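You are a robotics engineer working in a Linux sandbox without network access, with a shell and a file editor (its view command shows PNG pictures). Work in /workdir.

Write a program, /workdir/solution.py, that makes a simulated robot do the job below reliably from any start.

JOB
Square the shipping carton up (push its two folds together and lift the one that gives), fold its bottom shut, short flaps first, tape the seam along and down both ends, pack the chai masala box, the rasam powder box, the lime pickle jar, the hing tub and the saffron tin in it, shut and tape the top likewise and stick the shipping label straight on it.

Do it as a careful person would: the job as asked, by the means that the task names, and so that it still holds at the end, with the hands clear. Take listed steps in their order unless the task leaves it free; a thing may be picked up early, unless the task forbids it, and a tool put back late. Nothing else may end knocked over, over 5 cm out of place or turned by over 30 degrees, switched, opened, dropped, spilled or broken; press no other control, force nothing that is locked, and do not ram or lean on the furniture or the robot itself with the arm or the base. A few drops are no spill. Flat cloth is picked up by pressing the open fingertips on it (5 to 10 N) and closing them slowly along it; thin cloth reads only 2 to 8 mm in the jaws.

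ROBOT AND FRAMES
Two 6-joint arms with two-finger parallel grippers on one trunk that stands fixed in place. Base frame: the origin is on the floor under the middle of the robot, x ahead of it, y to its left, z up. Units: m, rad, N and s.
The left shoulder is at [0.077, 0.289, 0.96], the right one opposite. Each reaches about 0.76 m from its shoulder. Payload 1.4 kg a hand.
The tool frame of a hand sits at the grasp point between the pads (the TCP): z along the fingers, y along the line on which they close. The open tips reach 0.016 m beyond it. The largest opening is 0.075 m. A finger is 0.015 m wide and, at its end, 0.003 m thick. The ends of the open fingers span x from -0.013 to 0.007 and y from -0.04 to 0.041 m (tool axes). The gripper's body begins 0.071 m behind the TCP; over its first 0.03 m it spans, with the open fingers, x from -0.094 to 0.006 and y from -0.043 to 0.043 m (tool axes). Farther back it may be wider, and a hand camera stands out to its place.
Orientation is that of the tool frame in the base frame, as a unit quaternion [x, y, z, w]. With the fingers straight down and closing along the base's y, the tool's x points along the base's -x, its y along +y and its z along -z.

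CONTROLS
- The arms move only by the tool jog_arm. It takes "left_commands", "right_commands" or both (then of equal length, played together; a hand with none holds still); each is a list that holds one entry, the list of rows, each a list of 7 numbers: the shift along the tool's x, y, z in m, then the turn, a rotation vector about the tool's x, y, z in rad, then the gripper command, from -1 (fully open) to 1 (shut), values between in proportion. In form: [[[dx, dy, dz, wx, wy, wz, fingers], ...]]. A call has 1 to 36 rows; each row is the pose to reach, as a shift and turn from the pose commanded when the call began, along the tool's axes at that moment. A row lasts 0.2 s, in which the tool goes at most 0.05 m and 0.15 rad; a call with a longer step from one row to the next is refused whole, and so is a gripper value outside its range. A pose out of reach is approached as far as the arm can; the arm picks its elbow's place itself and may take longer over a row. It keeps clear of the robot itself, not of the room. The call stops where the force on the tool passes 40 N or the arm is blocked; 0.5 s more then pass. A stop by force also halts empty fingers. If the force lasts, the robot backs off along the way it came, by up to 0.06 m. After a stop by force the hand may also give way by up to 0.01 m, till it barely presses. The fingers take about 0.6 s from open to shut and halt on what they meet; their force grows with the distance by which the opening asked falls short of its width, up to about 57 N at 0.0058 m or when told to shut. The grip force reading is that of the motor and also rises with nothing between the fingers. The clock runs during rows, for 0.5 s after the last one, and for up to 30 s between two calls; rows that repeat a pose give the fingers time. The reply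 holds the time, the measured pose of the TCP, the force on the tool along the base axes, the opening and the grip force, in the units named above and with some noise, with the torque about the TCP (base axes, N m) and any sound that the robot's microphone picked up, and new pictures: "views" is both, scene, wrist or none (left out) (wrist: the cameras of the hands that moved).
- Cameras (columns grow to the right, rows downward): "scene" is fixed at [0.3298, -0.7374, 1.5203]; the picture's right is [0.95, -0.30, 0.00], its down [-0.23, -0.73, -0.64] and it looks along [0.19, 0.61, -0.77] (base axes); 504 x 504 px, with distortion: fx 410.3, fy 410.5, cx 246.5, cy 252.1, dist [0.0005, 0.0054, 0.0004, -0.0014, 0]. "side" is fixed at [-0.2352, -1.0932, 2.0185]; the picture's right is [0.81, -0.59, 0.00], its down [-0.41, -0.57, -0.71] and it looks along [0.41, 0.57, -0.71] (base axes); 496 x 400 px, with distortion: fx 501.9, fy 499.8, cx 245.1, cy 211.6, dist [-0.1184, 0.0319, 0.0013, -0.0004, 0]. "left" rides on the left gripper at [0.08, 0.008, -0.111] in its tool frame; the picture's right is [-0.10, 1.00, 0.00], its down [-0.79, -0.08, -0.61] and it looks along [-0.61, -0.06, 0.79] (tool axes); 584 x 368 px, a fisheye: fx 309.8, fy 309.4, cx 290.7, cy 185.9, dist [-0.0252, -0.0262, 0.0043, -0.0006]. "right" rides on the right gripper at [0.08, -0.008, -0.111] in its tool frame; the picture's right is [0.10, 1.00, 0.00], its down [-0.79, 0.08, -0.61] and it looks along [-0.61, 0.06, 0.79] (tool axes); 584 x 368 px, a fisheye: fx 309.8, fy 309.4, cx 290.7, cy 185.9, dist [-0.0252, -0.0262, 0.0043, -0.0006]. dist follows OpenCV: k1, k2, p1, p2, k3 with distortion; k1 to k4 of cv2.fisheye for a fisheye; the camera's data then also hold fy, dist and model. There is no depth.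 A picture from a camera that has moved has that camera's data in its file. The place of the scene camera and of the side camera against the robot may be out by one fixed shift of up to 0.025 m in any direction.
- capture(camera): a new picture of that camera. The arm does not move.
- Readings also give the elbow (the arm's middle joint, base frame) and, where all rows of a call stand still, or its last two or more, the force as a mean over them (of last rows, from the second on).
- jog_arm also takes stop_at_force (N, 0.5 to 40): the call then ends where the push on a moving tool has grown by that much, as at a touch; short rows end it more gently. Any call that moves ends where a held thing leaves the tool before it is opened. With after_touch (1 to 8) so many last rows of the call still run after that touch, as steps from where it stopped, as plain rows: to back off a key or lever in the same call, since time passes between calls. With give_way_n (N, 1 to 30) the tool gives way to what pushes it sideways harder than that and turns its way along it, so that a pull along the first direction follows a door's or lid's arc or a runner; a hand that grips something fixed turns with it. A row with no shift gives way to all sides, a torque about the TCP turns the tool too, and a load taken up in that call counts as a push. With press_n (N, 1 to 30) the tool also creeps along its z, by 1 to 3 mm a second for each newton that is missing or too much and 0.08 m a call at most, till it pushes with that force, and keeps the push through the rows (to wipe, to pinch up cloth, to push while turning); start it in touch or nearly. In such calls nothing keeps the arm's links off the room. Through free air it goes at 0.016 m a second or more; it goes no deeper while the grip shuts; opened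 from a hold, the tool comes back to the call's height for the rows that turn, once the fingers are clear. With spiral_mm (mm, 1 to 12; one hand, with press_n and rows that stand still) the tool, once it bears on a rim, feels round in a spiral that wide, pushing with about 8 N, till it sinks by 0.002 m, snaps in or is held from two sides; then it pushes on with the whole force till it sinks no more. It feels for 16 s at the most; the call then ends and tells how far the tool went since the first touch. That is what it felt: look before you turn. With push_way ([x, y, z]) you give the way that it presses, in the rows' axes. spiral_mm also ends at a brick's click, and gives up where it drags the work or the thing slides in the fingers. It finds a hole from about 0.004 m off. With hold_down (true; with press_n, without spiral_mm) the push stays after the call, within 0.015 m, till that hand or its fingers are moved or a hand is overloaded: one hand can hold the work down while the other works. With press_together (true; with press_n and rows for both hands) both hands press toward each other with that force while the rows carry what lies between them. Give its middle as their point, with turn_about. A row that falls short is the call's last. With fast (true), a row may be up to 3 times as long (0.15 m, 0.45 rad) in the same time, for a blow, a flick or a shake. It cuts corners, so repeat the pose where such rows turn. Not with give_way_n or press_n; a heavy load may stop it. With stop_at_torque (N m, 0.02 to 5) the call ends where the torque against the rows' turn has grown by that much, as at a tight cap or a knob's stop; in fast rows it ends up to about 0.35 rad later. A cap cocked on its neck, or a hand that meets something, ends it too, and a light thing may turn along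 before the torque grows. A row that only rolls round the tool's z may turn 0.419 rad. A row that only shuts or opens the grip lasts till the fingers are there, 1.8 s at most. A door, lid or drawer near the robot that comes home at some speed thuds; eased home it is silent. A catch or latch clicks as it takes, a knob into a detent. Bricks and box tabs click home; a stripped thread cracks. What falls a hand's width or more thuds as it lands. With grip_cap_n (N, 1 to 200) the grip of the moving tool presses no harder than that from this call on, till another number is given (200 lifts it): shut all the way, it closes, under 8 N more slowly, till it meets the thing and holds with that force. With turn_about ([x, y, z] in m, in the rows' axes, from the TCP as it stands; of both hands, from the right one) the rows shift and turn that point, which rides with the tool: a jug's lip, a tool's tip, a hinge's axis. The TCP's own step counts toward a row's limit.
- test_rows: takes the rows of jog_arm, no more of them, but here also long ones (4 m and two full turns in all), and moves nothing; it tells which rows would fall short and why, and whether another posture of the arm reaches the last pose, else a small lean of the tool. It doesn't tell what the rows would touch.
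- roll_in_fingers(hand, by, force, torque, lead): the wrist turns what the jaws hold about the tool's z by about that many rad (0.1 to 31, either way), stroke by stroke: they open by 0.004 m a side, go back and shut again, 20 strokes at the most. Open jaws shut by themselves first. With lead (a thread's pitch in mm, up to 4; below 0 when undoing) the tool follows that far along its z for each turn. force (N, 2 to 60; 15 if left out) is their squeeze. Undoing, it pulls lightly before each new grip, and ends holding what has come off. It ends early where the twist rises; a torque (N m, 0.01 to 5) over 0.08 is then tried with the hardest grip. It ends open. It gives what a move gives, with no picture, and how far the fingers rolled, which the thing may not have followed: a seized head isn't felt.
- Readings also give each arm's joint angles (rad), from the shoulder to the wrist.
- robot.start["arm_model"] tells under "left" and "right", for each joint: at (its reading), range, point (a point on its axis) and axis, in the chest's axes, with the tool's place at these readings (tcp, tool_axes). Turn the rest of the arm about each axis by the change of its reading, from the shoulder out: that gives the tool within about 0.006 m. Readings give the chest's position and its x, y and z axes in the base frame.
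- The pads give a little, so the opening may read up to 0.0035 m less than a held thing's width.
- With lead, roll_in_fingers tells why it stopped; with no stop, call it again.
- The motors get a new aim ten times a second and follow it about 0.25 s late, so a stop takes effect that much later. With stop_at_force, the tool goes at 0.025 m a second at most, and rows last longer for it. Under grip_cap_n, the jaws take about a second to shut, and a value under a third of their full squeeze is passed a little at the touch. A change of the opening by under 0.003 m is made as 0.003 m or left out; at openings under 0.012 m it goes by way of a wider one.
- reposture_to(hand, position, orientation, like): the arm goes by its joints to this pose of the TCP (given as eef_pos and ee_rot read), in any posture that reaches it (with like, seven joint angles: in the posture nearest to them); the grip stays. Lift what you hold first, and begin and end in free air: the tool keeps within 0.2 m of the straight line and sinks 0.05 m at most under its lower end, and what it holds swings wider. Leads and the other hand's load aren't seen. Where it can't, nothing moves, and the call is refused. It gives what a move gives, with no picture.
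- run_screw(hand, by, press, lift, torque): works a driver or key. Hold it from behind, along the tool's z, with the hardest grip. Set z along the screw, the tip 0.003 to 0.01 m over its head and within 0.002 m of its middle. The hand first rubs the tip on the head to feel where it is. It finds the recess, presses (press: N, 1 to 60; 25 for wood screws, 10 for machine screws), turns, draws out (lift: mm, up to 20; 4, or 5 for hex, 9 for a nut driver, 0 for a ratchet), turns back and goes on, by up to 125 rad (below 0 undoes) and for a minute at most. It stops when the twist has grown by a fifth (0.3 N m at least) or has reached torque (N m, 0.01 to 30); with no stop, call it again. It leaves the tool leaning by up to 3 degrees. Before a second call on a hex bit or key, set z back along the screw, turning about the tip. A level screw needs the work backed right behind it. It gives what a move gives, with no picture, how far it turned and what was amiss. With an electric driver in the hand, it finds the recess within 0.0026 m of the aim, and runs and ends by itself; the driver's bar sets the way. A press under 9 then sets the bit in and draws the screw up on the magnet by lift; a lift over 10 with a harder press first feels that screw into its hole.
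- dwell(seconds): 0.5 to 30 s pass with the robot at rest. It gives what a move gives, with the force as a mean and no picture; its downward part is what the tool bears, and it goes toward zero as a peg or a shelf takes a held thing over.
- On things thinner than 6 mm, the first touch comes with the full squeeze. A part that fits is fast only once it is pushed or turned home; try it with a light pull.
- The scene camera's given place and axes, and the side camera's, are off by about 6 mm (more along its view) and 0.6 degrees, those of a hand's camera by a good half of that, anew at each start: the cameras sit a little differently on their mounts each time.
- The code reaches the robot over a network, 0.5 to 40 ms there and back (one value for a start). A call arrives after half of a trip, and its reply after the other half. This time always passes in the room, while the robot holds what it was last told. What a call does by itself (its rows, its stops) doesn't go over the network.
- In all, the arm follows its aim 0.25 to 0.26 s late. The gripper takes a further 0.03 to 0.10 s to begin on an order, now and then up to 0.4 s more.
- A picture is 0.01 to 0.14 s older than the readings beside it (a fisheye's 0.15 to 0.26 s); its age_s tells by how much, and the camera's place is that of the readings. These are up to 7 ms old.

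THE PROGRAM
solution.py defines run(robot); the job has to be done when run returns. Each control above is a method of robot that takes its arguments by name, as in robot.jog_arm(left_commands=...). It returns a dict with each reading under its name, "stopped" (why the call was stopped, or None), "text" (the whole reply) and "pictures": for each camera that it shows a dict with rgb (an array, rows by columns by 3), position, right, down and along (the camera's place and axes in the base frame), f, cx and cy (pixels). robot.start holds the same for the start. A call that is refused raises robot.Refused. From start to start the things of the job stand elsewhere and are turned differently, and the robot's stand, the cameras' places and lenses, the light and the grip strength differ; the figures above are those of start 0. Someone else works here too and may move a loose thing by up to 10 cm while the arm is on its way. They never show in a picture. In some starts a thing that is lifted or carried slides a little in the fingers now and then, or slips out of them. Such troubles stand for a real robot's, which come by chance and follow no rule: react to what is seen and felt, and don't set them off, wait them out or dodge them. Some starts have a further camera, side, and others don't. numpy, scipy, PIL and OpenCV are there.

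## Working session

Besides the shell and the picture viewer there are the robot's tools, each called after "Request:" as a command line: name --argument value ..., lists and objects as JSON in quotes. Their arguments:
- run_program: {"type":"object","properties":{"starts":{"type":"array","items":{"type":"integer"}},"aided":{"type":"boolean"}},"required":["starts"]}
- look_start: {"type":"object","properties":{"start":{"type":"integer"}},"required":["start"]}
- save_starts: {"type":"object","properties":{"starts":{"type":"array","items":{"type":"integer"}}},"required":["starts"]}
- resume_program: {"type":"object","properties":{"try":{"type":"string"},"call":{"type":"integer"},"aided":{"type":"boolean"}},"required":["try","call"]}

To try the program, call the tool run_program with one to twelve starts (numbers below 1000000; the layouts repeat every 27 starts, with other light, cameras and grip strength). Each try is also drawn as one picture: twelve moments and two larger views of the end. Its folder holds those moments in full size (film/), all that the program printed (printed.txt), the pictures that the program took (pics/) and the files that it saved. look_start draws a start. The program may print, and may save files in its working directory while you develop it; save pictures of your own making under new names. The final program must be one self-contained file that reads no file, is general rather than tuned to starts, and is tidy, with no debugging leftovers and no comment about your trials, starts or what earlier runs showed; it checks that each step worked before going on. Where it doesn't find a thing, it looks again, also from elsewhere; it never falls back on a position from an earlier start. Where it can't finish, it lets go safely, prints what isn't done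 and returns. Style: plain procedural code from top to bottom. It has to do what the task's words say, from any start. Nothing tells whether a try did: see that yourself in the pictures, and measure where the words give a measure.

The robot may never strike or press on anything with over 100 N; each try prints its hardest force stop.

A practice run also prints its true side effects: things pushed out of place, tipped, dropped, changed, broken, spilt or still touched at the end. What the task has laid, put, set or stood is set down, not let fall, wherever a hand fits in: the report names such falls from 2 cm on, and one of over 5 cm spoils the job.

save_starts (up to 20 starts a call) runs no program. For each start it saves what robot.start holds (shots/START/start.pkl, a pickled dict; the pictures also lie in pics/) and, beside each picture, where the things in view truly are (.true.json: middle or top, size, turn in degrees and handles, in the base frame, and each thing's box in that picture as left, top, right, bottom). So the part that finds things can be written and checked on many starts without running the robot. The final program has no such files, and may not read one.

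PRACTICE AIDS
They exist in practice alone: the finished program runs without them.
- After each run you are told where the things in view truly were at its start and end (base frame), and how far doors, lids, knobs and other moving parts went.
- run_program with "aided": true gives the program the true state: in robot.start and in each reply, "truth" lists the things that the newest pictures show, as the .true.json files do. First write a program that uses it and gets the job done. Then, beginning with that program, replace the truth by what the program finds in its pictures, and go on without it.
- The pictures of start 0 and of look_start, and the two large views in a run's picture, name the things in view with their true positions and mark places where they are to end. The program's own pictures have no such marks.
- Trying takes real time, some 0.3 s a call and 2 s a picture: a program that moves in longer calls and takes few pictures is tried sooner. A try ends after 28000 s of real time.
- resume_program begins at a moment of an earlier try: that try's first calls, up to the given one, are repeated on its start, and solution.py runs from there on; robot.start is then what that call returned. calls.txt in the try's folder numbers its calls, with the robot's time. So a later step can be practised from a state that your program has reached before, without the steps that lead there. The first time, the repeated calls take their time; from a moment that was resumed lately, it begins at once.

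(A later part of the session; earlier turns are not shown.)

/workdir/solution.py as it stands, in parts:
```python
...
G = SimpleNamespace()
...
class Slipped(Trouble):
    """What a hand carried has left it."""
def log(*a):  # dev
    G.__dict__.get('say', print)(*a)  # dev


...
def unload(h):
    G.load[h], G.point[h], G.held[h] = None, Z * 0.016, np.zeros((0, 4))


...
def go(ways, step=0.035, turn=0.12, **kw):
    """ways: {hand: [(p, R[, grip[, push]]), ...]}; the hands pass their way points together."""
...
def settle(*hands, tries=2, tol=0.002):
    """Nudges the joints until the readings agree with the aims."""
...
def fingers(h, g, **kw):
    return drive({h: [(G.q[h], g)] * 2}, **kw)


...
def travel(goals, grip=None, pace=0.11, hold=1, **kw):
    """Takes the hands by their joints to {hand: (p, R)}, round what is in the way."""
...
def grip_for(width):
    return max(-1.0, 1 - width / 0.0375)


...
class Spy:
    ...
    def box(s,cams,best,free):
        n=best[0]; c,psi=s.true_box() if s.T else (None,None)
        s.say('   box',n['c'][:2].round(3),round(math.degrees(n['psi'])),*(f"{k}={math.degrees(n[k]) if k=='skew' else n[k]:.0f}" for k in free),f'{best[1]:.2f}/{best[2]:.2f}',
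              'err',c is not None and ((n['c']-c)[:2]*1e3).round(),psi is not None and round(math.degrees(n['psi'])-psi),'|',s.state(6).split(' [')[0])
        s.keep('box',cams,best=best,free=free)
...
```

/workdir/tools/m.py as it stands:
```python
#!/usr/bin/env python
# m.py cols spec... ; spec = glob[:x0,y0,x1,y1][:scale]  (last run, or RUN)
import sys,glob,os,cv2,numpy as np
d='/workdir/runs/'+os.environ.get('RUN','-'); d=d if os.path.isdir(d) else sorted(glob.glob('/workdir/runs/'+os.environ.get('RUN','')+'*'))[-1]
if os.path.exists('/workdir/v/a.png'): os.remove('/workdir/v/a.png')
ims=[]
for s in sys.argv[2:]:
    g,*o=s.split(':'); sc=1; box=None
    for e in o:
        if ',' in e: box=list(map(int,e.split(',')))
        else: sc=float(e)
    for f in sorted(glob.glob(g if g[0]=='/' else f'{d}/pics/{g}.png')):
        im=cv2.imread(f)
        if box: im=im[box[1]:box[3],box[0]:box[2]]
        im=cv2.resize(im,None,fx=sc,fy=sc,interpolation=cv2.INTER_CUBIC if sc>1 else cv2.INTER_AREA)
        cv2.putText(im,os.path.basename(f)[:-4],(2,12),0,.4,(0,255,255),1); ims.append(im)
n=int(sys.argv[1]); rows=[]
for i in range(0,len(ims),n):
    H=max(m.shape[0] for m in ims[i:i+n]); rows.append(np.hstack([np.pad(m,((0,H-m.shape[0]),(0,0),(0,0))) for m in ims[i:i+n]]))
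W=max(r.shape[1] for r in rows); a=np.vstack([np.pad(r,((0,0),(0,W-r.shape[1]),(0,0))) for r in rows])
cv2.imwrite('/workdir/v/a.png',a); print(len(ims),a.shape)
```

```bash
cd /workdir; cat > /tmp/expB.py <<'EOF'

_put=put
def put(way,out):
    if len(way)==4 and G.box.flaps:
        if not hasattr(G,'plan_drop'):
            for i in range(99):
                try: os.mkdir(f'/tmp/expB_{i}'); break
                except FileExistsError: pass
            G.plan_drop,G.n_put=[(0,1),(2,2),(3,2),(3,1)][i%4],0
        k,G.n_put=G.n_put,G.n_put+1
        if k==G.plan_drop[0]:
            name,_,_,width=G.carried
            travel({'left':way[0]}); settle('left'); go({'left':way[:G.plan_drop[1]]},step=0.015)
            fingers('left',grip_for(width+0.012),grip_cap_n=200); unload('left'); log('== DROPPED',name,G.plan_drop)
            raise Slipped('test')
    return _put(way,out)
EOF
rm -rf /tmp/expB_*; cat tools/build.py | head -60; python3 tools/build.py "last=10,watch=(6,)" /tmp/expB.py; tail -5 solution.py
```

```text
#!/usr/bin/env python
"""build.py final | build.py 'devrun args'  -> solution.py ; always writes tools/built.py (dev, importable)"""
import sys,re
from wrap import wrap,prose
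ORDER='geo motion space vision calib things carton scene handling erect fold seal pack job'.split()
def join(dev):
    imports,body=[],[]
    for m in ORDER+['harness']*dev:
        out=[]
        for l in open(f'/workdir/src/{m}.py').read().split('\n'):
            if re.match(r'from (%s) import \*'%'|'.join(ORDER),l): continue
            if re.match(r'(import|from) \S+',l): imports.append(l); continue
            if l.rstrip().endswith('# dev') and not dev: continue
            out.append(l)
        body.append('\n'.join(out).strip('\n'))
    std=sorted({l for l in imports if re.match(r'(import|from) (math|re|types|itertools|pickle)',l)},key=lambda l:(l[0]=='f',l)); rest=sorted(set(imports)-set(std),key=lambda l:(l[0]=='f',l))
    head=open('/workdir/src/head.txt').read()
    return re.sub(r'\n{4,}','\n\n\n',head+'\n'.join(std)+'\n\n'+'\n'.join(rest)+'\n\n'+'\n\n\n'.join(body)+'\n')
open('/workdir/tools/built.py','w').write(join(True))
if len(sys.argv)>1:
    open('/workdir/solution.py','w').write(wrap(prose(join(False)).replace('import least_squares\nfrom scipy.optimize import minimize','import least_squares, minimize')) if sys.argv[1]=='final' else join(True)+(open(sys.argv[2]).read() if len(sys.argv)>2 else '')+f'\ndef run(robot):\n    devrun(robot,{sys.argv[1]})\n')
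            raise Slipped('test')
    return _put(way,out)

def run(robot):
    devrun(robot,last=10,watch=(6,))
```

Request:
run_program --starts '[125,126,129,134]' --aided true

```text
start 125: the program ran to its end; ended at 744 s after 429 calls; force stops 0; side effects: order chai was dropped, not set down; chai masala box was let fall 12 cm into its place; picture: runs/124_start125/film.png
truly, at the start (base frame, m): shipping carton middle [0.451, -0.165, 0.742], turned -67.0 degrees; chai masala box middle [0.356, 0.124, 0.777], turned -73.0 degrees; shipping carton inside top [0.41, -0.182, 0.828], turned -67.0 degrees; rasam powder box middle [0.526, 0.302, 0.777], turned 135.0 degrees; lime pickle jar middle [0.367, 0.036, 0.775], turned -138.0 degrees; hing tub middle [0.449, 0.101, 0.771], turned 145.0 degrees; saffron tin middle [0.481, 0.192, 0.758], turned -58.0 degrees; shipping label middle [0.658, 0.091, 0.815], turned -110.0 degrees; shipping carton left bottom flap middle [0.354, -0.168, 0.749], turned to 0.0 degrees (shut 90.0, open 0.0); shipping carton front bottom flap middle [0.364, -0.202, 0.742], turned to 0.0 degrees (shut 90.0, open 0.0); shipping carton left wall middle [0.437, -0.133, 0.749], turned to 2.0 degrees (shut 90.0, open 0.0); shipping carton left top flap middle [0.52, -0.098, 0.749], turned to 0.0 degrees (shut 90.0, open 0.0); shipping carton front top flap middle [0.537, -0.128, 0.742], turned to 0.0 degrees (shut 90.0, open 0.0); shipping carton back bottom flap middle [0.431, -0.358, 0.752], turned to 0.0 degrees (shut 90.0, open 0.0); shipping carton back wall middle [0.517, -0.321, 0.752], turned to 178.0 degrees (shut 90.0, open 0.0); shipping carton right bottom flap middle [0.448, -0.389, 0.745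], turned to -0.0 degrees (shut 90.0, open 0.0)
truly, at the end (base frame, m): shipping carton middle [0.52, -0.125, 0.793], turned -92.0 degrees; chai masala box middle [0.443, -0.083, 0.785], turned -93.0 degrees; rasam powder box middle [0.526, 0.302, 0.777], turned 135.0 degrees; lime pickle jar middle [0.429, -0.14, 0.781], turned -165.0 degrees; hing tub middle [0.4, -0.206, 0.778], turned 42.0 degrees; shipping label middle [0.658, 0.091, 0.815], turned -110.0 degrees; shipping carton right top flap middle [0.428, -0.242, 0.882], turned to -1.3 degrees (shut 90.0, open 0.0); shipping carton back top flap middle [0.347, -0.113, 0.886], turned to 0.6 degrees (shut 90.0, open 0.0); shipping carton left top flap middle [0.438, 0.002, 0.882], turned to 1.3 degrees (shut 90.0, open 0.0); shipping carton right wall middle [0.428, -0.241, 0.793], turned to 91.9 degrees (shut 90.0, open 0.0); label feeder middle [0.682, 0.082, 0.777], turned -110.0 degrees; shipping carton left wall middle [0.438, 0.003, 0.793], turned to 91.9 degrees (shut 90.0, open 0.0); shipping carton back wall middle [0.346, -0.113, 0.792], turned to 88.1 degrees (shut 90.0, open 0.0); shipping carton front top flap middle [0.519, -0.125, 0.886], turned to 1.3 degrees (shut 90.0, open 0.0); shipping carton left bottom flap middle [0.435, -0.04, 0.746], turned to 89.7 degrees (shut 90.0, open 0.0); shipping carton back bottom flap middle [0.39, -0.114, 0.742], turned to 89.9 degrees (shut 90.0, open 0.0)
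truly, parts that move: shipping carton left bottom flap turns from 90 (shut) to 0 (open) degrees: 0 at the start, 0 to 96.4 on the way, 89.7 at the end; shipping carton front bottom flap turns from 90 (shut) to 0 (open) degrees: 0 at the start, -1.5 to 90.3 on the way, 89.9 at the end; shipping carton left wall turns from 90 (shut) to 0 (open) degrees: 2 at the start, 2 to 105.7 on the way, 91.9 at the end; shipping carton left top flap turns from 90 (shut) to 0 (open) degrees: 0 at the start, 0 to 7.4 on the way, 1.3 at the end; shipping carton front top flap turns from 90 (shut) to 0 (open) degrees: 0 at the start, -0.2 to 2.4 on the way, 1.3 at the end; shipping carton back bottom flap turns from 90 (shut) to 0 (open) degrees: 0 at the start, -26.4 to 90.3 on the way, 89.9 at the end; shipping carton back wall turns from 90 (shut) to 0 (open) degrees: 178 at the start, 45 to 178 on the way, 88.1 at the end; shipping carton right bottom flap turns from 90 (shut) to 0 (open) degrees: -0 at the start, -0.2 to 100.4 on the way, 89.7 at the end

start 126: the program ran to its end; ended at 764 s after 464 calls; force stops 0; side effects: order saffron was dropped, not set down; saffron tin was let fall 21 cm into its place; picture: runs/124_start126/film.png
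truly, at the start (base frame, m): chai masala box middle [0.392, 0.247, 0.777], turned 151.0 degrees; shipping carton inside top [0.483, -0.155, 0.828], turned -90.0 degrees; rasam powder box middle [0.392, 0.019, 0.777], turned 162.0 degrees; lime pickle jar middle [0.472, 0.004, 0.775], turned 107.0 degrees; hing tub middle [0.582, 0.17, 0.771], turned -5.0 degrees; saffron tin middle [0.402, 0.167, 0.758], turned 94.0 degrees; shipping label middle [0.653, 0.09, 0.815], turned -90.0 degrees; shipping carton left bottom flap middle [0.438, -0.12, 0.749], turned to 0.0 degrees (shut 90.0, open 0.0); shipping carton front bottom flap middle [0.434, -0.155, 0.742], turned to 0.0 degrees (shut 90.0, open 0.0); shipping carton back bottom flap middle [0.434, -0.325, 0.752], turned to 0.0 degrees (shut 90.0, open 0.0); shipping carton left wall middle [0.528, -0.12, 0.749], turned to 2.0 degrees (shut 90.0, open 0.0); shipping carton right bottom flap middle [0.438, -0.36, 0.745], turned to -0.0 degrees (shut 90.0, open 0.0); shipping carton back wall middle [0.528, -0.325, 0.752], turned to 178.0 degrees (shut 90.0, open 0.0); shipping carton right wall middle [0.528, -0.36, 0.745], turned to 2.0 degrees (shut 90.0, open 0.0); shipping carton left top flap middle [0.618, -0.12, 0.749], turned to 0.0 degrees (shut 90.0, open 0.0); shipping carton front top flap middle [0.622, -0.155, 0.742], turned to 0.0 degrees (shut 90.0, open 0.0)
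truly, at the end (base frame, m): shipping carton middle [0.529, -0.123, 0.792], turned -93.0 degrees; chai masala box middle [0.392, 0.247, 0.777], turned 151.0 degrees; shipping carton inside top [0.443, -0.118, 0.748], turned -93.0 degrees; rasam powder box middle [0.619, 0.282, 0.777], turned 178.0 degrees; lime pickle jar middle [0.506, 0.301, 0.775], turned 137.0 degrees; hing tub middle [0.594, 0.163, 0.771], turned -6.0 degrees; saffron tin middle [0.45, -0.187, 0.765], turned -40.0 degrees; shipping label middle [0.653, 0.09, 0.815], turned -90.0 degrees; shipping carton left top flap middle [0.449, 0.003, 0.882], turned to 1.4 degrees (shut 90.0, open 0.0); shipping carton right top flap middle [0.436, -0.239, 0.882], turned to 0.2 degrees (shut 90.0, open 0.0); shipping carton back top flap middle [0.357, -0.113, 0.886], turned to 0.9 degrees (shut 90.0, open 0.0); shipping carton left wall middle [0.449, 0.004, 0.792], turned to 90.2 degrees (shut 90.0, open 0.0); label feeder middle [0.679, 0.09, 0.777], turned -90.0 degrees; shipping carton right wall middle [0.436, -0.239, 0.792], turned to 90.2 degrees (shut 90.0, open 0.0); shipping carton back wall middle [0.356, -0.113, 0.792], turned to 89.8 degrees (shut 90.0, open 0.0); shipping carton left bottom flap middle [0.447, -0.039, 0.745], turned to 89.7 degrees (shut 90.0, open 0.0)
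truly, parts that move: shipping carton left bottom flap turns from 90 (shut) to 0 (open) degrees: 0 at the start, -0.1 to 96.1 on the way, 89.7 at the end; shipping carton front bottom flap turns from 90 (shut) to 0 (open) degrees: 0 at the start, -1.6 to 90.3 on the way, 90 at the end; shipping carton back bottom flap turns from 90 (shut) to 0 (open) degrees: 0 at the start, -25.8 to 90.3 on the way, 90 at the end; shipping carton left wall turns from 90 (shut) to 0 (open) degrees: 2 at the start, 2 to 103.9 on the way, 90.2 at the end; shipping carton right bottom flap turns from 90 (shut) to 0 (open) degrees: -0 at the start, -0.1 to 100.9 on the way, 89.7 at the end; shipping carton back wall turns from 90 (shut) to 0 (open) degrees: 178 at the start, 45 to 178 on the way, 89.8 at the end; shipping carton right wall turns from 90 (shut) to 0 (open) degrees: 2 at the start, 2 to 135 on the way, 90.2 at the end; shipping carton left top flap turns from 90 (shut) to 0 (open) degrees: 0 at the start, -0.3 to 6.6 on the way, 1.4 at the end

start 129: the program ran to its end; ended at 1061 s after 627 calls; force stops 0; side effects: none; picture: runs/124_start129/film.png
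truly, at the start (base frame, m): shipping carton middle [0.489, -0.131, 0.742], turned -90.0 degrees; chai masala box middle [0.42, 0.239, 0.777], turned -142.0 degrees; shipping carton inside top [0.444, -0.131, 0.828], turned -90.0 degrees; rasam powder box middle [0.532, 0.168, 0.777], turned 91.0 degrees; lime pickle jar middle [0.463, 0.068, 0.775], turned -95.0 degrees; hing tub middle [0.346, 0.077, 0.771], turned 24.0 degrees; saffron tin middle [0.567, 0.357, 0.758], turned -31.0 degrees; shipping label middle [0.651, 0.138, 0.815], turned -93.0 degrees; shipping carton left bottom flap middle [0.399, -0.095, 0.749], turned to 0.0 degrees (shut 90.0, open 0.0); shipping carton front bottom flap middle [0.395, -0.13, 0.742], turned to 0.0 degrees (shut 90.0, open 0.0); shipping carton back bottom flap middle [0.394, -0.3, 0.752], turned to 0.0 degrees (shut 90.0, open 0.0); shipping carton left wall middle [0.489, -0.096, 0.749], turned to 2.0 degrees (shut 90.0, open 0.0); shipping carton right bottom flap middle [0.398, -0.335, 0.745], turned to -0.0 degrees (shut 90.0, open 0.0); shipping carton back wall middle [0.488, -0.301, 0.752], turned to 178.0 degrees (shut 90.0, open 0.0); shipping carton right wall middle [0.488, -0.336, 0.745], turned to 2.0 degrees (shut 90.0, open 0.0); shipping carton left top flap middle [0.579, -0.096, 0.749], turned to 0.0 degrees (shut 90.0, open 0.0)
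truly, at the end (base frame, m): shipping carton middle [0.485, -0.063, 0.792], turned -49.0 degrees; shipping label middle [0.45, -0.089, 0.845], turned -137.0 degrees; shipping carton left top flap middle [0.368, -0.061, 0.839], turned to 89.9 degrees (shut 90.0, open 0.0); shipping carton left wall middle [0.339, -0.029, 0.792], turned to 89.6 degrees (shut 90.0, open 0.0); shipping carton back top flap middle [0.387, -0.15, 0.843], turned to 90.0 degrees (shut 90.0, open 0.0); shipping carton back wall middle [0.354, -0.178, 0.792], turned to 90.4 degrees (shut 90.0, open 0.0); shipping carton front top flap middle [0.452, -0.092, 0.843], turned to 90.1 degrees (shut 90.0, open 0.0); shipping carton right top flap middle [0.471, -0.18, 0.839], turned to 89.9 degrees (shut 90.0, open 0.0); shipping carton back bottom flap middle [0.387, -0.15, 0.742], turned to 90.0 degrees (shut 90.0, open 0.0); shipping carton right wall middle [0.499, -0.213, 0.792], turned to 89.6 degrees (shut 90.0, open 0.0); red tape gun middle [0.489, -0.541, 0.769], turned 11.0 degrees
truly, parts that move: shipping carton left bottom flap turns from 90 (shut) to 0 (open) degrees: 0 at the start, 0 to 94.9 on the way, 89.7 at the end; shipping carton front bottom flap turns from 90 (shut) to 0 (open) degrees: 0 at the start, -1.5 to 90.3 on the way, 90 at the end; shipping carton back bottom flap turns from 90 (shut) to 0 (open) degrees: 0 at the start, -26.3 to 90.3 on the way, 90 at the end; shipping carton left wall turns from 90 (shut) to 0 (open) degrees: 2 at the start, 2 to 99.4 on the way, 89.6 at the end; shipping carton right bottom flap turns from 90 (shut) to 0 (open) degrees: -0 at the start, -0.3 to 99.8 on the way, 89.7 at the end; shipping carton back wall turns from 90 (shut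) to 0 (open) degrees: 178 at the start, 45 to 178 on the way, 90.4 at the end; shipping carton right wall turns from 90 (shut) to 0 (open) degrees: 2 at the start, 2 to 135 on the way, 89.6 at the end; shipping carton left top flap turns from 90 (shut) to 0 (open) degrees: 0 at the start, -0.4 to 95.8 on the way, 89.9 at the end

start 134: the program ran to its end; ended at 178 s after 114 calls; force stops 1, the hardest at 40 N; side effects: none; picture: runs/124_start134/film.png
truly, at the start (base frame, m): shipping carton middle [0.522, -0.152, 0.742], turned -76.0 degrees; chai masala box middle [0.434, 0.143, 0.777], turned 140.0 degrees; shipping carton inside top [0.478, -0.163, 0.828], turned -76.0 degrees; rasam powder box middle [0.557, 0.305, 0.777], turned -79.0 degrees; lime pickle jar middle [0.482, 0.296, 0.775], turned 158.0 degrees; hing tub middle [0.522, 0.029, 0.771], turned 75.0 degrees; saffron tin middle [0.634, 0.293, 0.758], turned 16.0 degrees; shipping label middle [0.679, 0.086, 0.815], turned -109.0 degrees; shipping carton left bottom flap middle [0.426, -0.139, 0.749], turned to 0.0 degrees (shut 90.0, open 0.0); shipping carton front bottom flap middle [0.43, -0.174, 0.742], turned to 0.0 degrees (shut 90.0, open 0.0); shipping carton left wall middle [0.513, -0.118, 0.749], turned to 2.0 degrees (shut 90.0, open 0.0); shipping carton back bottom flap middle [0.47, -0.34, 0.752], turned to 0.0 degrees (shut 90.0, open 0.0); shipping carton left top flap middle [0.601, -0.097, 0.749], turned to 0.0 degrees (shut 90.0, open 0.0); shipping carton front top flap middle [0.613, -0.13, 0.742], turned to 0.0 degrees (shut 90.0, open 0.0); shipping carton right bottom flap middle [0.482, -0.373, 0.745], turned to -0.0 degrees (shut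 90.0, open 0.0)
truly, at the end (base frame, m): chai masala box middle [0.434, 0.143, 0.777], turned 140.0 degrees; shipping carton inside top [0.478, -0.163, 0.828], turned -76.0 degrees; rasam powder box middle [0.557, 0.305, 0.777], turned -79.0 degrees; lime pickle jar middle [0.482, 0.296, 0.775], turned 158.0 degrees; hing tub middle [0.522, 0.029, 0.771], turned 75.0 degrees; saffron tin middle [0.634, 0.293, 0.758], turned 16.0 degrees; shipping label middle [0.679, 0.086, 0.815], turned -109.0 degrees; red tape gun middle [0.644, -0.635, 0.769], turned 52.0 degrees; shipping carton right bottom flap middle [0.482, -0.373, 0.745], turned to -0.0 degrees (shut 90.0, open 0.0); shipping carton back wall middle [0.561, -0.317, 0.752], turned to 178.0 degrees (shut 90.0, open 0.0); shipping carton back top flap middle [0.653, -0.295, 0.752], turned to 0.0 degrees (shut 90.0, open 0.0); shipping carton back bottom flap middle [0.47, -0.34, 0.752], turned to 0.0 degrees (shut 90.0, open 0.0); label feeder middle [0.704, 0.077, 0.777], turned -109.0 degrees; carton leaflet middle [0.894, -0.246, 0.873], turned -89.0 degrees; shipping carton left top flap middle [0.601, -0.097, 0.749], turned to 0.0 degrees (shut 90.0, open 0.0); shipping carton left wall middle [0.513, -0.118, 0.749], turned to 2.0 degrees (shut 90.0, open 0.0)
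truly, parts that move: shipping carton left bottom flap turns from 90 (shut) to 0 (open) degrees: 0 at the start, 0 to 0 on the way, 0 at the end; shipping carton front bottom flap turns from 90 (shut) to 0 (open) degrees: 0 at the start, 0 to 0 on the way, 0 at the end; shipping carton left wall turns from 90 (shut) to 0 (open) degrees: 2 at the start, 2 to 2 on the way, 2 at the end; shipping carton back bottom flap turns from 90 (shut) to 0 (open) degrees: 0 at the start, 0 to 0 on the way, 0 at the end; shipping carton left top flap turns from 90 (shut) to 0 (open) degrees: 0 at the start, 0 to 0 on the way, 0 at the end; shipping carton front top flap turns from 90 (shut) to 0 (open) degrees: 0 at the start, 0 to 0 on the way, 0 at the end; shipping carton right bottom flap turns from 90 (shut) to 0 (open) degrees: -0 at the start, -0 to -0 on the way, -0 at the end; shipping carton back wall turns from 90 (shut) to 0 (open) degrees: 178 at the start, 178 to 178 on the way, 178 at the end
```

```bash
cd /workdir; for s in 125 126; do echo ---- $s; sed -n '/DROPPED/,$p' runs/124_start$s/log.txt | grep -v '   ~' | cut -c1-200 | head -60; done; echo ---- 129;  sed -n '/DROPPED/,/== 7/p' runs/124_start129/log.txt | grep -v '   ~' | cut -c1-200 | head -30
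```

```text
---- 125
[404 707s] == DROPPED chai masala box (3, 2)
[413 719s]    found chai masala box [ 0.4342 -0.0706  2.9531  0.0069] 1 0.28
[413 719s]    found chai masala box [ 0.436  -0.066  -0.4045  0.0184] 1 0.27
[413 719s]    found chai masala box [ 0.4322 -0.0386  0.0787  0.0052] 1 0.26
[413 719s]    attitudes []
[421 732s]    found chai masala box [ 0.4327 -0.0666  3.1686  0.0027] 1 0.27
[421 732s]    found chai masala box [ 0.4293 -0.0495  0.3898  0.0022] 1 0.27
[421 732s]    found chai masala box [ 0.432  -0.0382  0.065   0.005 ] 1 0.25
[421 732s]    attitudes []
[429 743s]    found chai masala box [ 0.4318 -0.0707  0.3333  0.0055] 1 0.28
[429 743s]    found chai masala box [ 0.4289 -0.0492  0.3995  0.0019] 1 0.27
[429 743s]    found chai masala box [ 0.4323 -0.0394  0.1132  0.0059] 1 0.25
[429 743s]    attitudes []
[429 743s] TROUBLE the chai masala box is not to be seen
---- 126
[306 561s] == DROPPED saffron tin (0, 1)
[315 575s]    found saffron tin [0.581  0.1662 0.     0.0229] 0.95 0.5
[315 575s]    found saffron tin [0.583  0.1645 0.9268 0.021 ] 0.94 0.61
[315 575s]    attitudes [(772, 0.036), (768, 0.046)]
[315 575s]    slot saffron tin 0.5 [ 27. -84.   3.   8.] [  0.006 -15.     49.      0.046]
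[319 579s]    found saffron tin [0.575  0.1641 0.     0.0292] 1 0.32
[327 589s]    found saffron tin [0.5799 0.1672 0.     0.023 ] 0.95 0.5
[327 589s]    found saffron tin [ 0.5801  0.168  -0.9167  0.0229] 0.92 0.56
[327 589s]    attitudes [(773, 0.036), (762, 0.046)]
[327 589s]    slot saffron tin 0.5 [ 27. -84.   3.   8.] [ 0.005  0.    49.     0.046]
[333 597s]    found saffron tin [0.5742 0.1634 0.     0.0256] 1 0.34
[338 604s]    gripped saffron tin 0.0391 0.046
[349 617s]    found saffron tin [0.5856 0.1654 0.     0.0228] 0.96 0.51
[349 617s]    found saffron tin [ 0.5878  0.1634 -2.2282  0.0199] 0.96 0.62
[349 617s]    attitudes [(848, 0.036), (867, 0.046)]
[349 617s]    righting saffron tin None
[355 621s]    found saffron tin [ 0.5824  0.1635 -2.8002  0.0228] 0.99 0.39
[363 631s]    found saffron tin [0.5862 0.165  0.     0.0223] 0.96 0.51
[363 631s]    found saffron tin [0.585  0.1629 0.5678 0.021 ] 0.96 0.62
[363 631s]    attitudes [(849, 0.036), (792, 0.046)]
[363 631s]    slot saffron tin 0.5 [ 27. -84.   3.   8.] [  0.009 -15.     49.      0.046]
[369 639s]    found saffron tin [0.5811 0.1632 0.     0.0258] 1 0.35
[377 650s]    found saffron tin [0.5862 0.1641 0.     0.023 ] 0.96 0.51
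[377 650s]    found saffron tin [0.5849 0.1624 0.5637 0.0214] 0.96 0.62
[377 650s]    attitudes [(802, 0.036), (752, 0.046)]
[377 650s]    slot saffron tin 0.5 [ 27. -84.   3.   8.] [  0.008 -15.     49.      0.046]
[381 656s]    found saffron tin [0.5814 0.1647 0.     0.0292] 1 0.33
[386 663s]    gripped saffron tin 0.0389 0.046
[397 677s]    found saffron tin [0.5876 0.161  0.     0.023 ] 0.97 0.49
[397 677s]    found saffron tin [0.5888 0.1608 1.739  0.0228] 0.96 0.58
[397 677s]    attitudes [(827, 0.036), (758, 0.046)]
[397 677s]    slot saffron tin 0.5 [ 27. -84.   3.   8.] [  0.006 -15.     49.      0.046]
[403 684s]    found saffron tin [0.5847 0.1595 0.     0.0255] 0.99 0.36
[411 695s]    found saffron tin [0.587  0.1609 0.     0.0235] 0.97 0.5
[411 695s]    found saffron tin [0.5883 0.1606 1.7153 0.0233] 0.96 0.56
[411 695s]    attitudes [(811, 0.036), (762, 0.046)]
[411 695s]    slot saffron tin 0.5 [ 27. -84.   3.   8.] [  0.005 -15.     49.      0.046]
[417 702s]    found saffron tin [0.5835 0.1591 0.     0.0251] 1 0.36
[422 709s]    gripped saffron tin 0.0389 0.046
[433 723s]    found saffron tin [0.5888 0.1583 0.     0.0228] 0.97 0.5
[433 723s]    found saffron tin [ 0.588   0.1561 -2.6304  0.0206] 0.97 0.6
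[433 723s]    attitudes [(881, 0.036), (860, 0.046)]
[433 723s]    slot saffron tin 0.5 [ 27. -84.   3.   8.] [  0.004 -30.     49.      0.046]
[437 728s]    found saffron tin [0.5848 0.1595 0.     0.0301] 1 0.33
[445 739s]    found saffron tin [0.5883 0.1585 0.     0.0224] 0.97 0.5
[445 739s]    found saffron tin [0.5873 0.1562 0.5563 0.0208] 0.96 0.61
[445 739s]    attitudes [(873, 0.036), (851, 0.046)]
[445 739s]    slot saffron tin 0.5 [ 27. -84.   3.   8.] [  0.004 -30.     49.      0.046]
[449 744s]    found saffron tin [0.5846 0.1586 0.     0.0299] 1 0.33
[453 750s]    gripped saffron tin 0.0389 0.046
[464 764s]    found saffron tin [0.5915 0.1584 0.     0.0239] 0.98 0.5
[464 764s]    found saffron tin [ 0.5916  0.1598 -1.0043  0.0234] 0.95 0.56
[464 764s]    attitudes [(804, 0.036), (807, 0.046)]
[464 764s] TROUBLE the saffron tin could not be picked up
---- 129
[372 648s] == DROPPED lime pickle jar (2, 2)
[381 661s]    found lime pickle jar [ 0.4287 -0.1181  0.      0.0025] 0.98 0.36
[381 661s]    found lime pickle jar [ 0.4283 -0.0988  2.8188  0.0025] 0.98 0.4
[381 661s]    attitudes [(551, 0.052)]
[384 661s]    box [ 0.43  -0.118] -3 1.00/0.93 err [ 0. -1.] -1 | 
[384 661s]    slot chai masala box 0.68 [32. 80. -3.  6.] [  0.024 396.86   13.      0.034]
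[388 668s]    found chai masala box [ 0.4207  0.2383  3.7811 -0.0022] 0.97 0.83
[388 668s]      err chai masala box [ 3. -3.] -1 tilt 0
[393 675s]    gripped chai masala box 0.0332 0.034
[402 692s]    put chai masala box 0.0332 [1. 0. 3.] 0
[404 696s]      err chai masala box [ 1. -6.] 0 tilt 0
[407 696s]    box [ 0.43  -0.118] -3 1.00/0.95 err [ 0. -1.] -1 | 
[407 696s]    slot rasam powder box 1.5 [-23.  84.   0.   0.] [  0.013 273.701  13.      0.034]
[413 702s]    found rasam powder box [ 0.5363  0.1674  1.581  -0.001 ] 0.97 0.79
[413 702s]      err rasam powder box [ 7. -3.] 1 tilt 0
[418 709s]    gripped rasam powder box 0.0332 0.034
[425 722s]    put rasam powder box 0.0326 [ 1.  2. 13.] 10
[431 728s]    put rasam powder box 0.0326 [ 0. -2. 13.] 0
[433 733s]      err rasam powder box [ 4. -5.] -2 tilt 0
[436 733s]    box [ 0.429 -0.114] -2 1.00/0.96 err [ 0. -0.] 0 | 
[436 733s] == ckpt 7 call 436 23:23:14 cpu 39
[436 733s] == 7 folding its top shut
```

```bash
cd /workdir; cat runs/124_start134/log.txt | cut -c1-220
```

```text
[0 0s] == 0 clearing the table
[14 38s]    flat again [ 0.535  -0.225   0.2443] [ 0.535  -0.225   0.2443]
[14 38s]    slots 113.270706
[14 38s] calibrated [ 0.5404 -0.2329  0.2381] 0.7663 [9, 9] {'left': 36.2, 'right': 39.4}
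[14 38s] frame off [-1.  1.] 0.1
[15 38s]    fixed scene [ 11.  -2. -17.] [-0.1  0.1  0.2]
[16 38s]    fixed side [ 10.   5. -14.] [ 0.1  0.3 -0.3]
[27 53s]    hunt 731 37.6 [ 0.63 -0.61  0.52 -0.01  0.21  0.  ]
[27 53s]    hunt 731 33.3 [ 0.63 -0.6   0.7  -0.    0.21  1.05]
[27 53s]    hunt 731 32.3 [ 0.65 -0.61  0.7   0.   -0.21 -2.09]
[27 53s]    hunt 731 31.7 [ 0.63 -0.62  0.52 -0.01  0.   -1.05]
[27 53s]    hunt 731 27.5 [ 0.63 -0.6   0.87  0.01  0.21  2.09]
[27 53s]    found gun [ 0.619 -0.608  0.571  0.004  0.018  0.006] 0.98 0.85
[27 53s]    found gun [ 0.621 -0.609  0.587] 0.98 0.85
[27 53s]      err gun [-1.  2.] 1 tilt 0
[27 53s]    found hing tub [ 0.5246  0.0288  0.     -0.0008] 0.99 0.79
[27 53s]      err hing tub [ 4. -2.]  tilt 0
[27 53s]    found saffron tin [ 0.6374  0.2912  0.     -0.0016] 1 0.8
[27 53s]      err saffron tin [ 5. -3.]  tilt 0
[27 53s]    found lime pickle jar [ 0.4851  0.2963  0.     -0.0038] 0.89 0.74
[27 53s]      err lime pickle jar [ 5. -1.]  tilt 0
[27 53s]    found chai masala box [ 0.4369  0.1438  2.4223 -0.0035] 0.91 0.68
[27 53s]      err chai masala box [ 4. -0.] -1 tilt 0
[27 53s]    found rasam powder box [ 0.5625  0.305   1.7352 -0.0044] 0.91 0.68
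[27 53s]      err rasam powder box [ 7. -1.] -2 tilt 0
[27 53s]    found label [ 0.679   0.0859 -0.3368] 0.79 0.55
[27 53s]      err label [ 1. -2.] 0 tilt 0
[27 53s]    clear 0.0188 0.09077
[27 53s]    places [ 0.453 -0.24 ] [ 0.443 -0.14 ] [ 0.443 -0.115] [ 0.43   -0.61    0.5236] [ 0.338  0.358 -0.842]
[27 53s]    gun way 0.02 [ 0.64 -0.71 -0.3 ] [0.42 0.   0.91]
[28 67s]    >> stopped in row 28 (right hand): the force on the tool passed its limit at 40 N (the readings are from after the stop); the command [0.0, 0.0, -0.2] [0.4, 0.3, -0.3]
[31 67s]    found gun [ 0.616 -0.609  0.569] 0.96 0.74
[31 67s]      err gun [-6.  2.] -1 tilt 0
[35 72s]    gripped gun 0 30.3
[42 80s]    hunt 503 16.8 [ 0.65 -0.6   0.    0.03  1.05 -0.52]
[42 80s]    found gun [ 0.646 -0.611  0.408  0.033  0.868 -0.834] 0.83 0.79
[42 80s]    gun way 0.023 [ 0.   -0.26 -0.97] [ 0.   -0.97  0.26]
[48 90s]    found gun [ 0.648 -0.609  0.384  0.018  0.832 -0.964] 0.8 0.84
[48 90s]      err gun [ 4. 24.] -30 tilt 0
[50 93s]    gripped gun 0 39.1
[57 101s]    hunt 511 16.7 [ 0.65 -0.6   0.17  0.03  1.05 -0.52]
[57 101s]    found gun [ 0.645 -0.612  0.462  0.036  0.861 -0.834] 0.83 0.79
[57 101s]    gun way 0.025 [ 0.   -0.26 -0.97] [ 0.   -0.97  0.26]
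[63 110s]    found gun [ 0.647 -0.607  0.375  0.018  0.863 -1.133] 0.83 0.83
[63 110s]      err gun [ 3. 26.] -31 tilt 0
[67 116s]    gripped gun 0 37.8
[74 124s]    hunt 503 16.8 [ 0.66 -0.6   0.17  0.02  1.05 -0.52]
[74 124s]    found gun [ 0.646 -0.611  0.397  0.032  0.865 -0.86 ] 0.83 0.8
[74 124s]    gun way 0.023 [ 0.   -0.26 -0.97] [ 0.   -0.97  0.26]
[80 133s]    found gun [ 0.65  -0.607  0.392  0.016  0.903 -1.07 ] 0.84 0.83
[80 133s]      err gun [ 6. 27.] -30 tilt 0
[84 139s]    gripped gun 0 39.4
[91 146s]    hunt 502 16.7 [ 0.66 -0.6   0.17  0.02  1.05 -0.52]
[91 146s]    found gun [ 0.645 -0.611  0.422  0.034  0.867 -0.815] 0.84 0.79
[91 146s]    gun way 0.024 [ 0.   -0.26 -0.97] [ 0.   -0.97  0.26]
[97 156s]    found gun [ 0.651 -0.61   0.408  0.025  0.921 -0.89 ] 0.82 0.85
[97 156s]      err gun [ 7. 24.] -29 tilt 0
[101 161s]    gripped gun 0 38.9
[108 168s]    hunt 510 16.6 [ 0.65 -0.6   0.17  0.03  1.05 -0.52]
[108 168s]    found gun [ 0.645 -0.611  0.407  0.034  0.855 -0.83 ] 0.83 0.79
[108 168s]    gun way 0.024 [ 0.   -0.26 -0.97] [ 0.   -0.97  0.26]
[114 178s]    found gun [ 0.648 -0.607  0.382  0.016  0.88  -0.967] 0.79 0.83
[114 178s] TROUBLE the tape gun could not be picked up
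```

```bash
cd /workdir; sed -n 200,274p src/things.py; ls runs/124_start134/pics | head -80 | tr '\n' ' '; ls runs/124_start134; RUN=124_start134 tools/m.py 4 '/workdir/runs/124_start134/film/0[0-7]_*.png:150,150,504,504:1'
```

```text
def fit_gun(cams, guesses, margin):
    """Place of the tape gun near one of some guesses, or None if it is not there."""
    fits = [match(cams, gun_shape, x, (0.006, 0.006, 0.06, 0.008, 0.08, 0.15)[:len(x)], margin) for x in guesses]
    x, pure, full = max(fits, key=lambda e: support(cams, gun_shape(e[0])) + support(cams, {RED: gun_shape(e[0])[RED]}))
    log('   found gun', x.round(3), round(pure, 2), round(full, 2))  # dev
    if len(x) > 3 and x[3] < 0.015 and gun_frame(x)[1][2, 2] > 0.94:
        return fit_gun(cams, [x[:3]], margin)
    return x if pure > 0.8 and full > (0.4 if len(x) == 3 else 0.7) else None


def find_gun(cams):
    """Place of the tape gun however it lies or stands, or None; first its handle, hub and roll are sought in a grid of votes in space."""
    cell, size = 0.01, (72, 120, 40)
    P = V(0.18, -0.9, TABLE - 0.01) + cell * np.indices(size).reshape(3, -1).T
    red, roll = np.zeros((2, len(P)), np.float32)
    for cam in cams:
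        px = project(cam, P)
        shown = in_view(cam, px, 2) & ((P - cam['p']) @ cam['R'][:, 2] > 0.05)
        for grid, kind in ((red, 'red / table'), (roll, 'tape red / table')):
            vote = shown * sample(votes(cam, kind), px)
            grid += np.minimum(vote, 2 * vote)
    solid = [G.blocks['table']] + ([block(G.box.c - Z * 0.12, G.box.psi, (WIDE, LONG, 0.2))] if G.box.flaps else [])
    red, roll = np.where(gaps(P, 0, solid) < 0, -3, np.clip((red, roll), -3, 3))
    middle, ring = V(-0.09, -0.019, 0), drum(0, 0, 1, 0, 0)[::8]
    stamp = [(red, X * x) for x in (-0.055, -0.03, 0, 0.03, 0.055)]
    stamp += [(grid, V(0.039, 0.008, z) + d * r - middle) for d in ring for grid, r, z in ((red, 0.024, 0.025), (roll, 0.047, -0.008))]
    at, rated, guesses = np.argsort(-red)[:np.clip((red > 1.3).sum(), 1, 6000)], [], []
    attitudes = itertools.product(range(-180, 180, 10), range(-60, 61, 12), range(-120, 121, 30))
    for turn, pitch, side in np.radians(list(attitudes)):
        A = gun_frame((0, 0, turn, 0, pitch, side))[1]
        score = sum(grid.take(at + int(np.round(A @ d / cell) @ (size[1] * size[2], size[2], 1)), mode='clip') for grid, d in stamp)
        p = P[at[score.argmax()]] - A @ middle
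        rated.append((score.max(), A, V(p[0], p[1], turn, p[2] - TABLE - 0.029, pitch, side)))
    for score, A, x in sorted(rated, key=lambda e: -e[0])[:600]:
        new = all(np.trace(A.T @ gun_frame(y)[1]) < 2.4 for y in guesses)
        if new and score > 1.25 * len(stamp) and len(guesses) < 5:
            guesses.append(x)
            log('   hunt', len(at), round(score, 1), x.round(2))  # dev
    return fit_gun(cams, guesses, 0.03) if guesses else None


def find_label(cams, area=(0.35, 0.85, -0.15, 0.4)):
    """Middle and heading (from its free end into the feeder) of the label, or None."""
    stamp = [('white /', x, y, 0.075) for x in (-0.048, -0.024, 0, 0.024, 0.048) for y in (-0.03, 0.03)]
    stamp += [('/ white', x, y, 0.075) for x in (-0.048, -0.024, 0, 0.024, 0.048) for y in (-0.05, 0.05)]
    stamp += [('dark / white', 0.072, y, 0.075) for y in (-0.03, 0, 0.03)]
    stamp += [('/ white', -0.07, y, 0.075) for y in (-0.03, 0, 0.03)]

    def shape(x):
        return {'white / table': [placed(x, cuboid(-0.057, 0.057, -0.038, 0.038, 0.075, 0.075))]}
    avoid = [(*placed(G.at['leaflet'], V(x, y, 0))[:2], 0.09) for x in (0.05, 0.15) for y in np.linspace(-0.18, 0.18, 7)]
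    x, pure, full = match(cams, shape, sweep(cams, stamp, range(-90, 90, 6), area, avoid), (0.005, 0.005, 0.08), 0.02)
    log('   found label', x.round(4), round(pure, 2), round(full, 2))  # dev
    return x if pure > 0.55 and full > 0.4 else None


def find_leaflet(cams):
    """Middle of the leaflet's front edge on the table, and the way it leans back."""
    stamp = [('paper / table', 0.02, y, 0.027) for y in np.linspace(-0.19, 0.19, 7)]
    stamp += [('table / paper', -0.015, y, 0) for y in np.linspace(-0.19, 0.19, 7)]
    stamp += [('table / paper', 0.02, y, 0.027) for y in (-0.23, 0.23)]
    return sweep(cams, stamp, range(-24, 25, 2), (0.6, 0.95, -0.5, 0.1))


def find_edge(cams, axis, lo, hi, along):
    """Where along an axis (0 or 1), between lo and hi, the table top ends."""
    u, v = np.meshgrid(np.arange(min(lo, hi) - 0.016, max(lo, hi) + 0.016, 0.002), np.arange(*along, 0.01), indexing='ij')
    P = np.stack([*((u, v), (v, u))[axis], np.full(u.shape, TABLE)], -1)
    step = 0
    for cam in cams:
        px = project(cam, P)
        top = sample(votes(cam, 'table /'), px)[::int(np.sign(hi - lo))]
        seen = (in_view(cam, px, 2) & ((P - cam['p']) @ cam['R'][:, 2] > 0))[::int(np.sign(hi - lo))]
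        step = step + sum(((top[8 + k:len(top) - 8 + k] - top[8 - k:len(top) - 8 - k]) * (seen[16:] & seen[:-16])).sum(1) for k in (2, 4, 8))
    return u[::int(np.sign(hi - lo)), 0][8 + step.argmax()]
000_left.json 000_left.png 000_right.json 000_right.png 000_scene.json 000_scene.png 000_side.json 000_side.png 001_scene.json 001_scene.png 004_left.json 004_left.png 004_right.json 004_right.png 005_left.json 005_left.png 005_right.json 005_right.png 007_left.json 007_left.png 007_right.json 007_right.png 009_left.json 009_left.png 009_right.json 009_right.png 010_left.json 010_left.png 010_right.json 010_right.png 012_left.json 012_left.png 012_right.json 012_right.png 013_left.json 013_left.png 013_right.json 013_right.png 015_left.json 015_left.png 015_right.json 015_right.png 016_left.json 016_left.png 016_right.json 016_right.png 019_scene.json 019_scene.png 020_scene.json 020_scene.png 021_side.json 021_side.png 023_left.json 023_left.png 024_right.json 024_right.png 027_left.json 027_left.png 028_right.json 028_right.png 030_left.json 030_left.png 031_right.json 031_right.png 032_scene.json 032_scene.png 033_side.json 033_side.png 036_right.json 036_right.png 037_scene.json 037_scene.png 038_side.json 038_side.png 048_right.json 048_right.png 049_scene.json 049_scene.png 050_side.json 050_side.png calls.txt
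film
film.png
log.txt
pics
printed.txt
solution.py
8 (500, 1416, 3)
```

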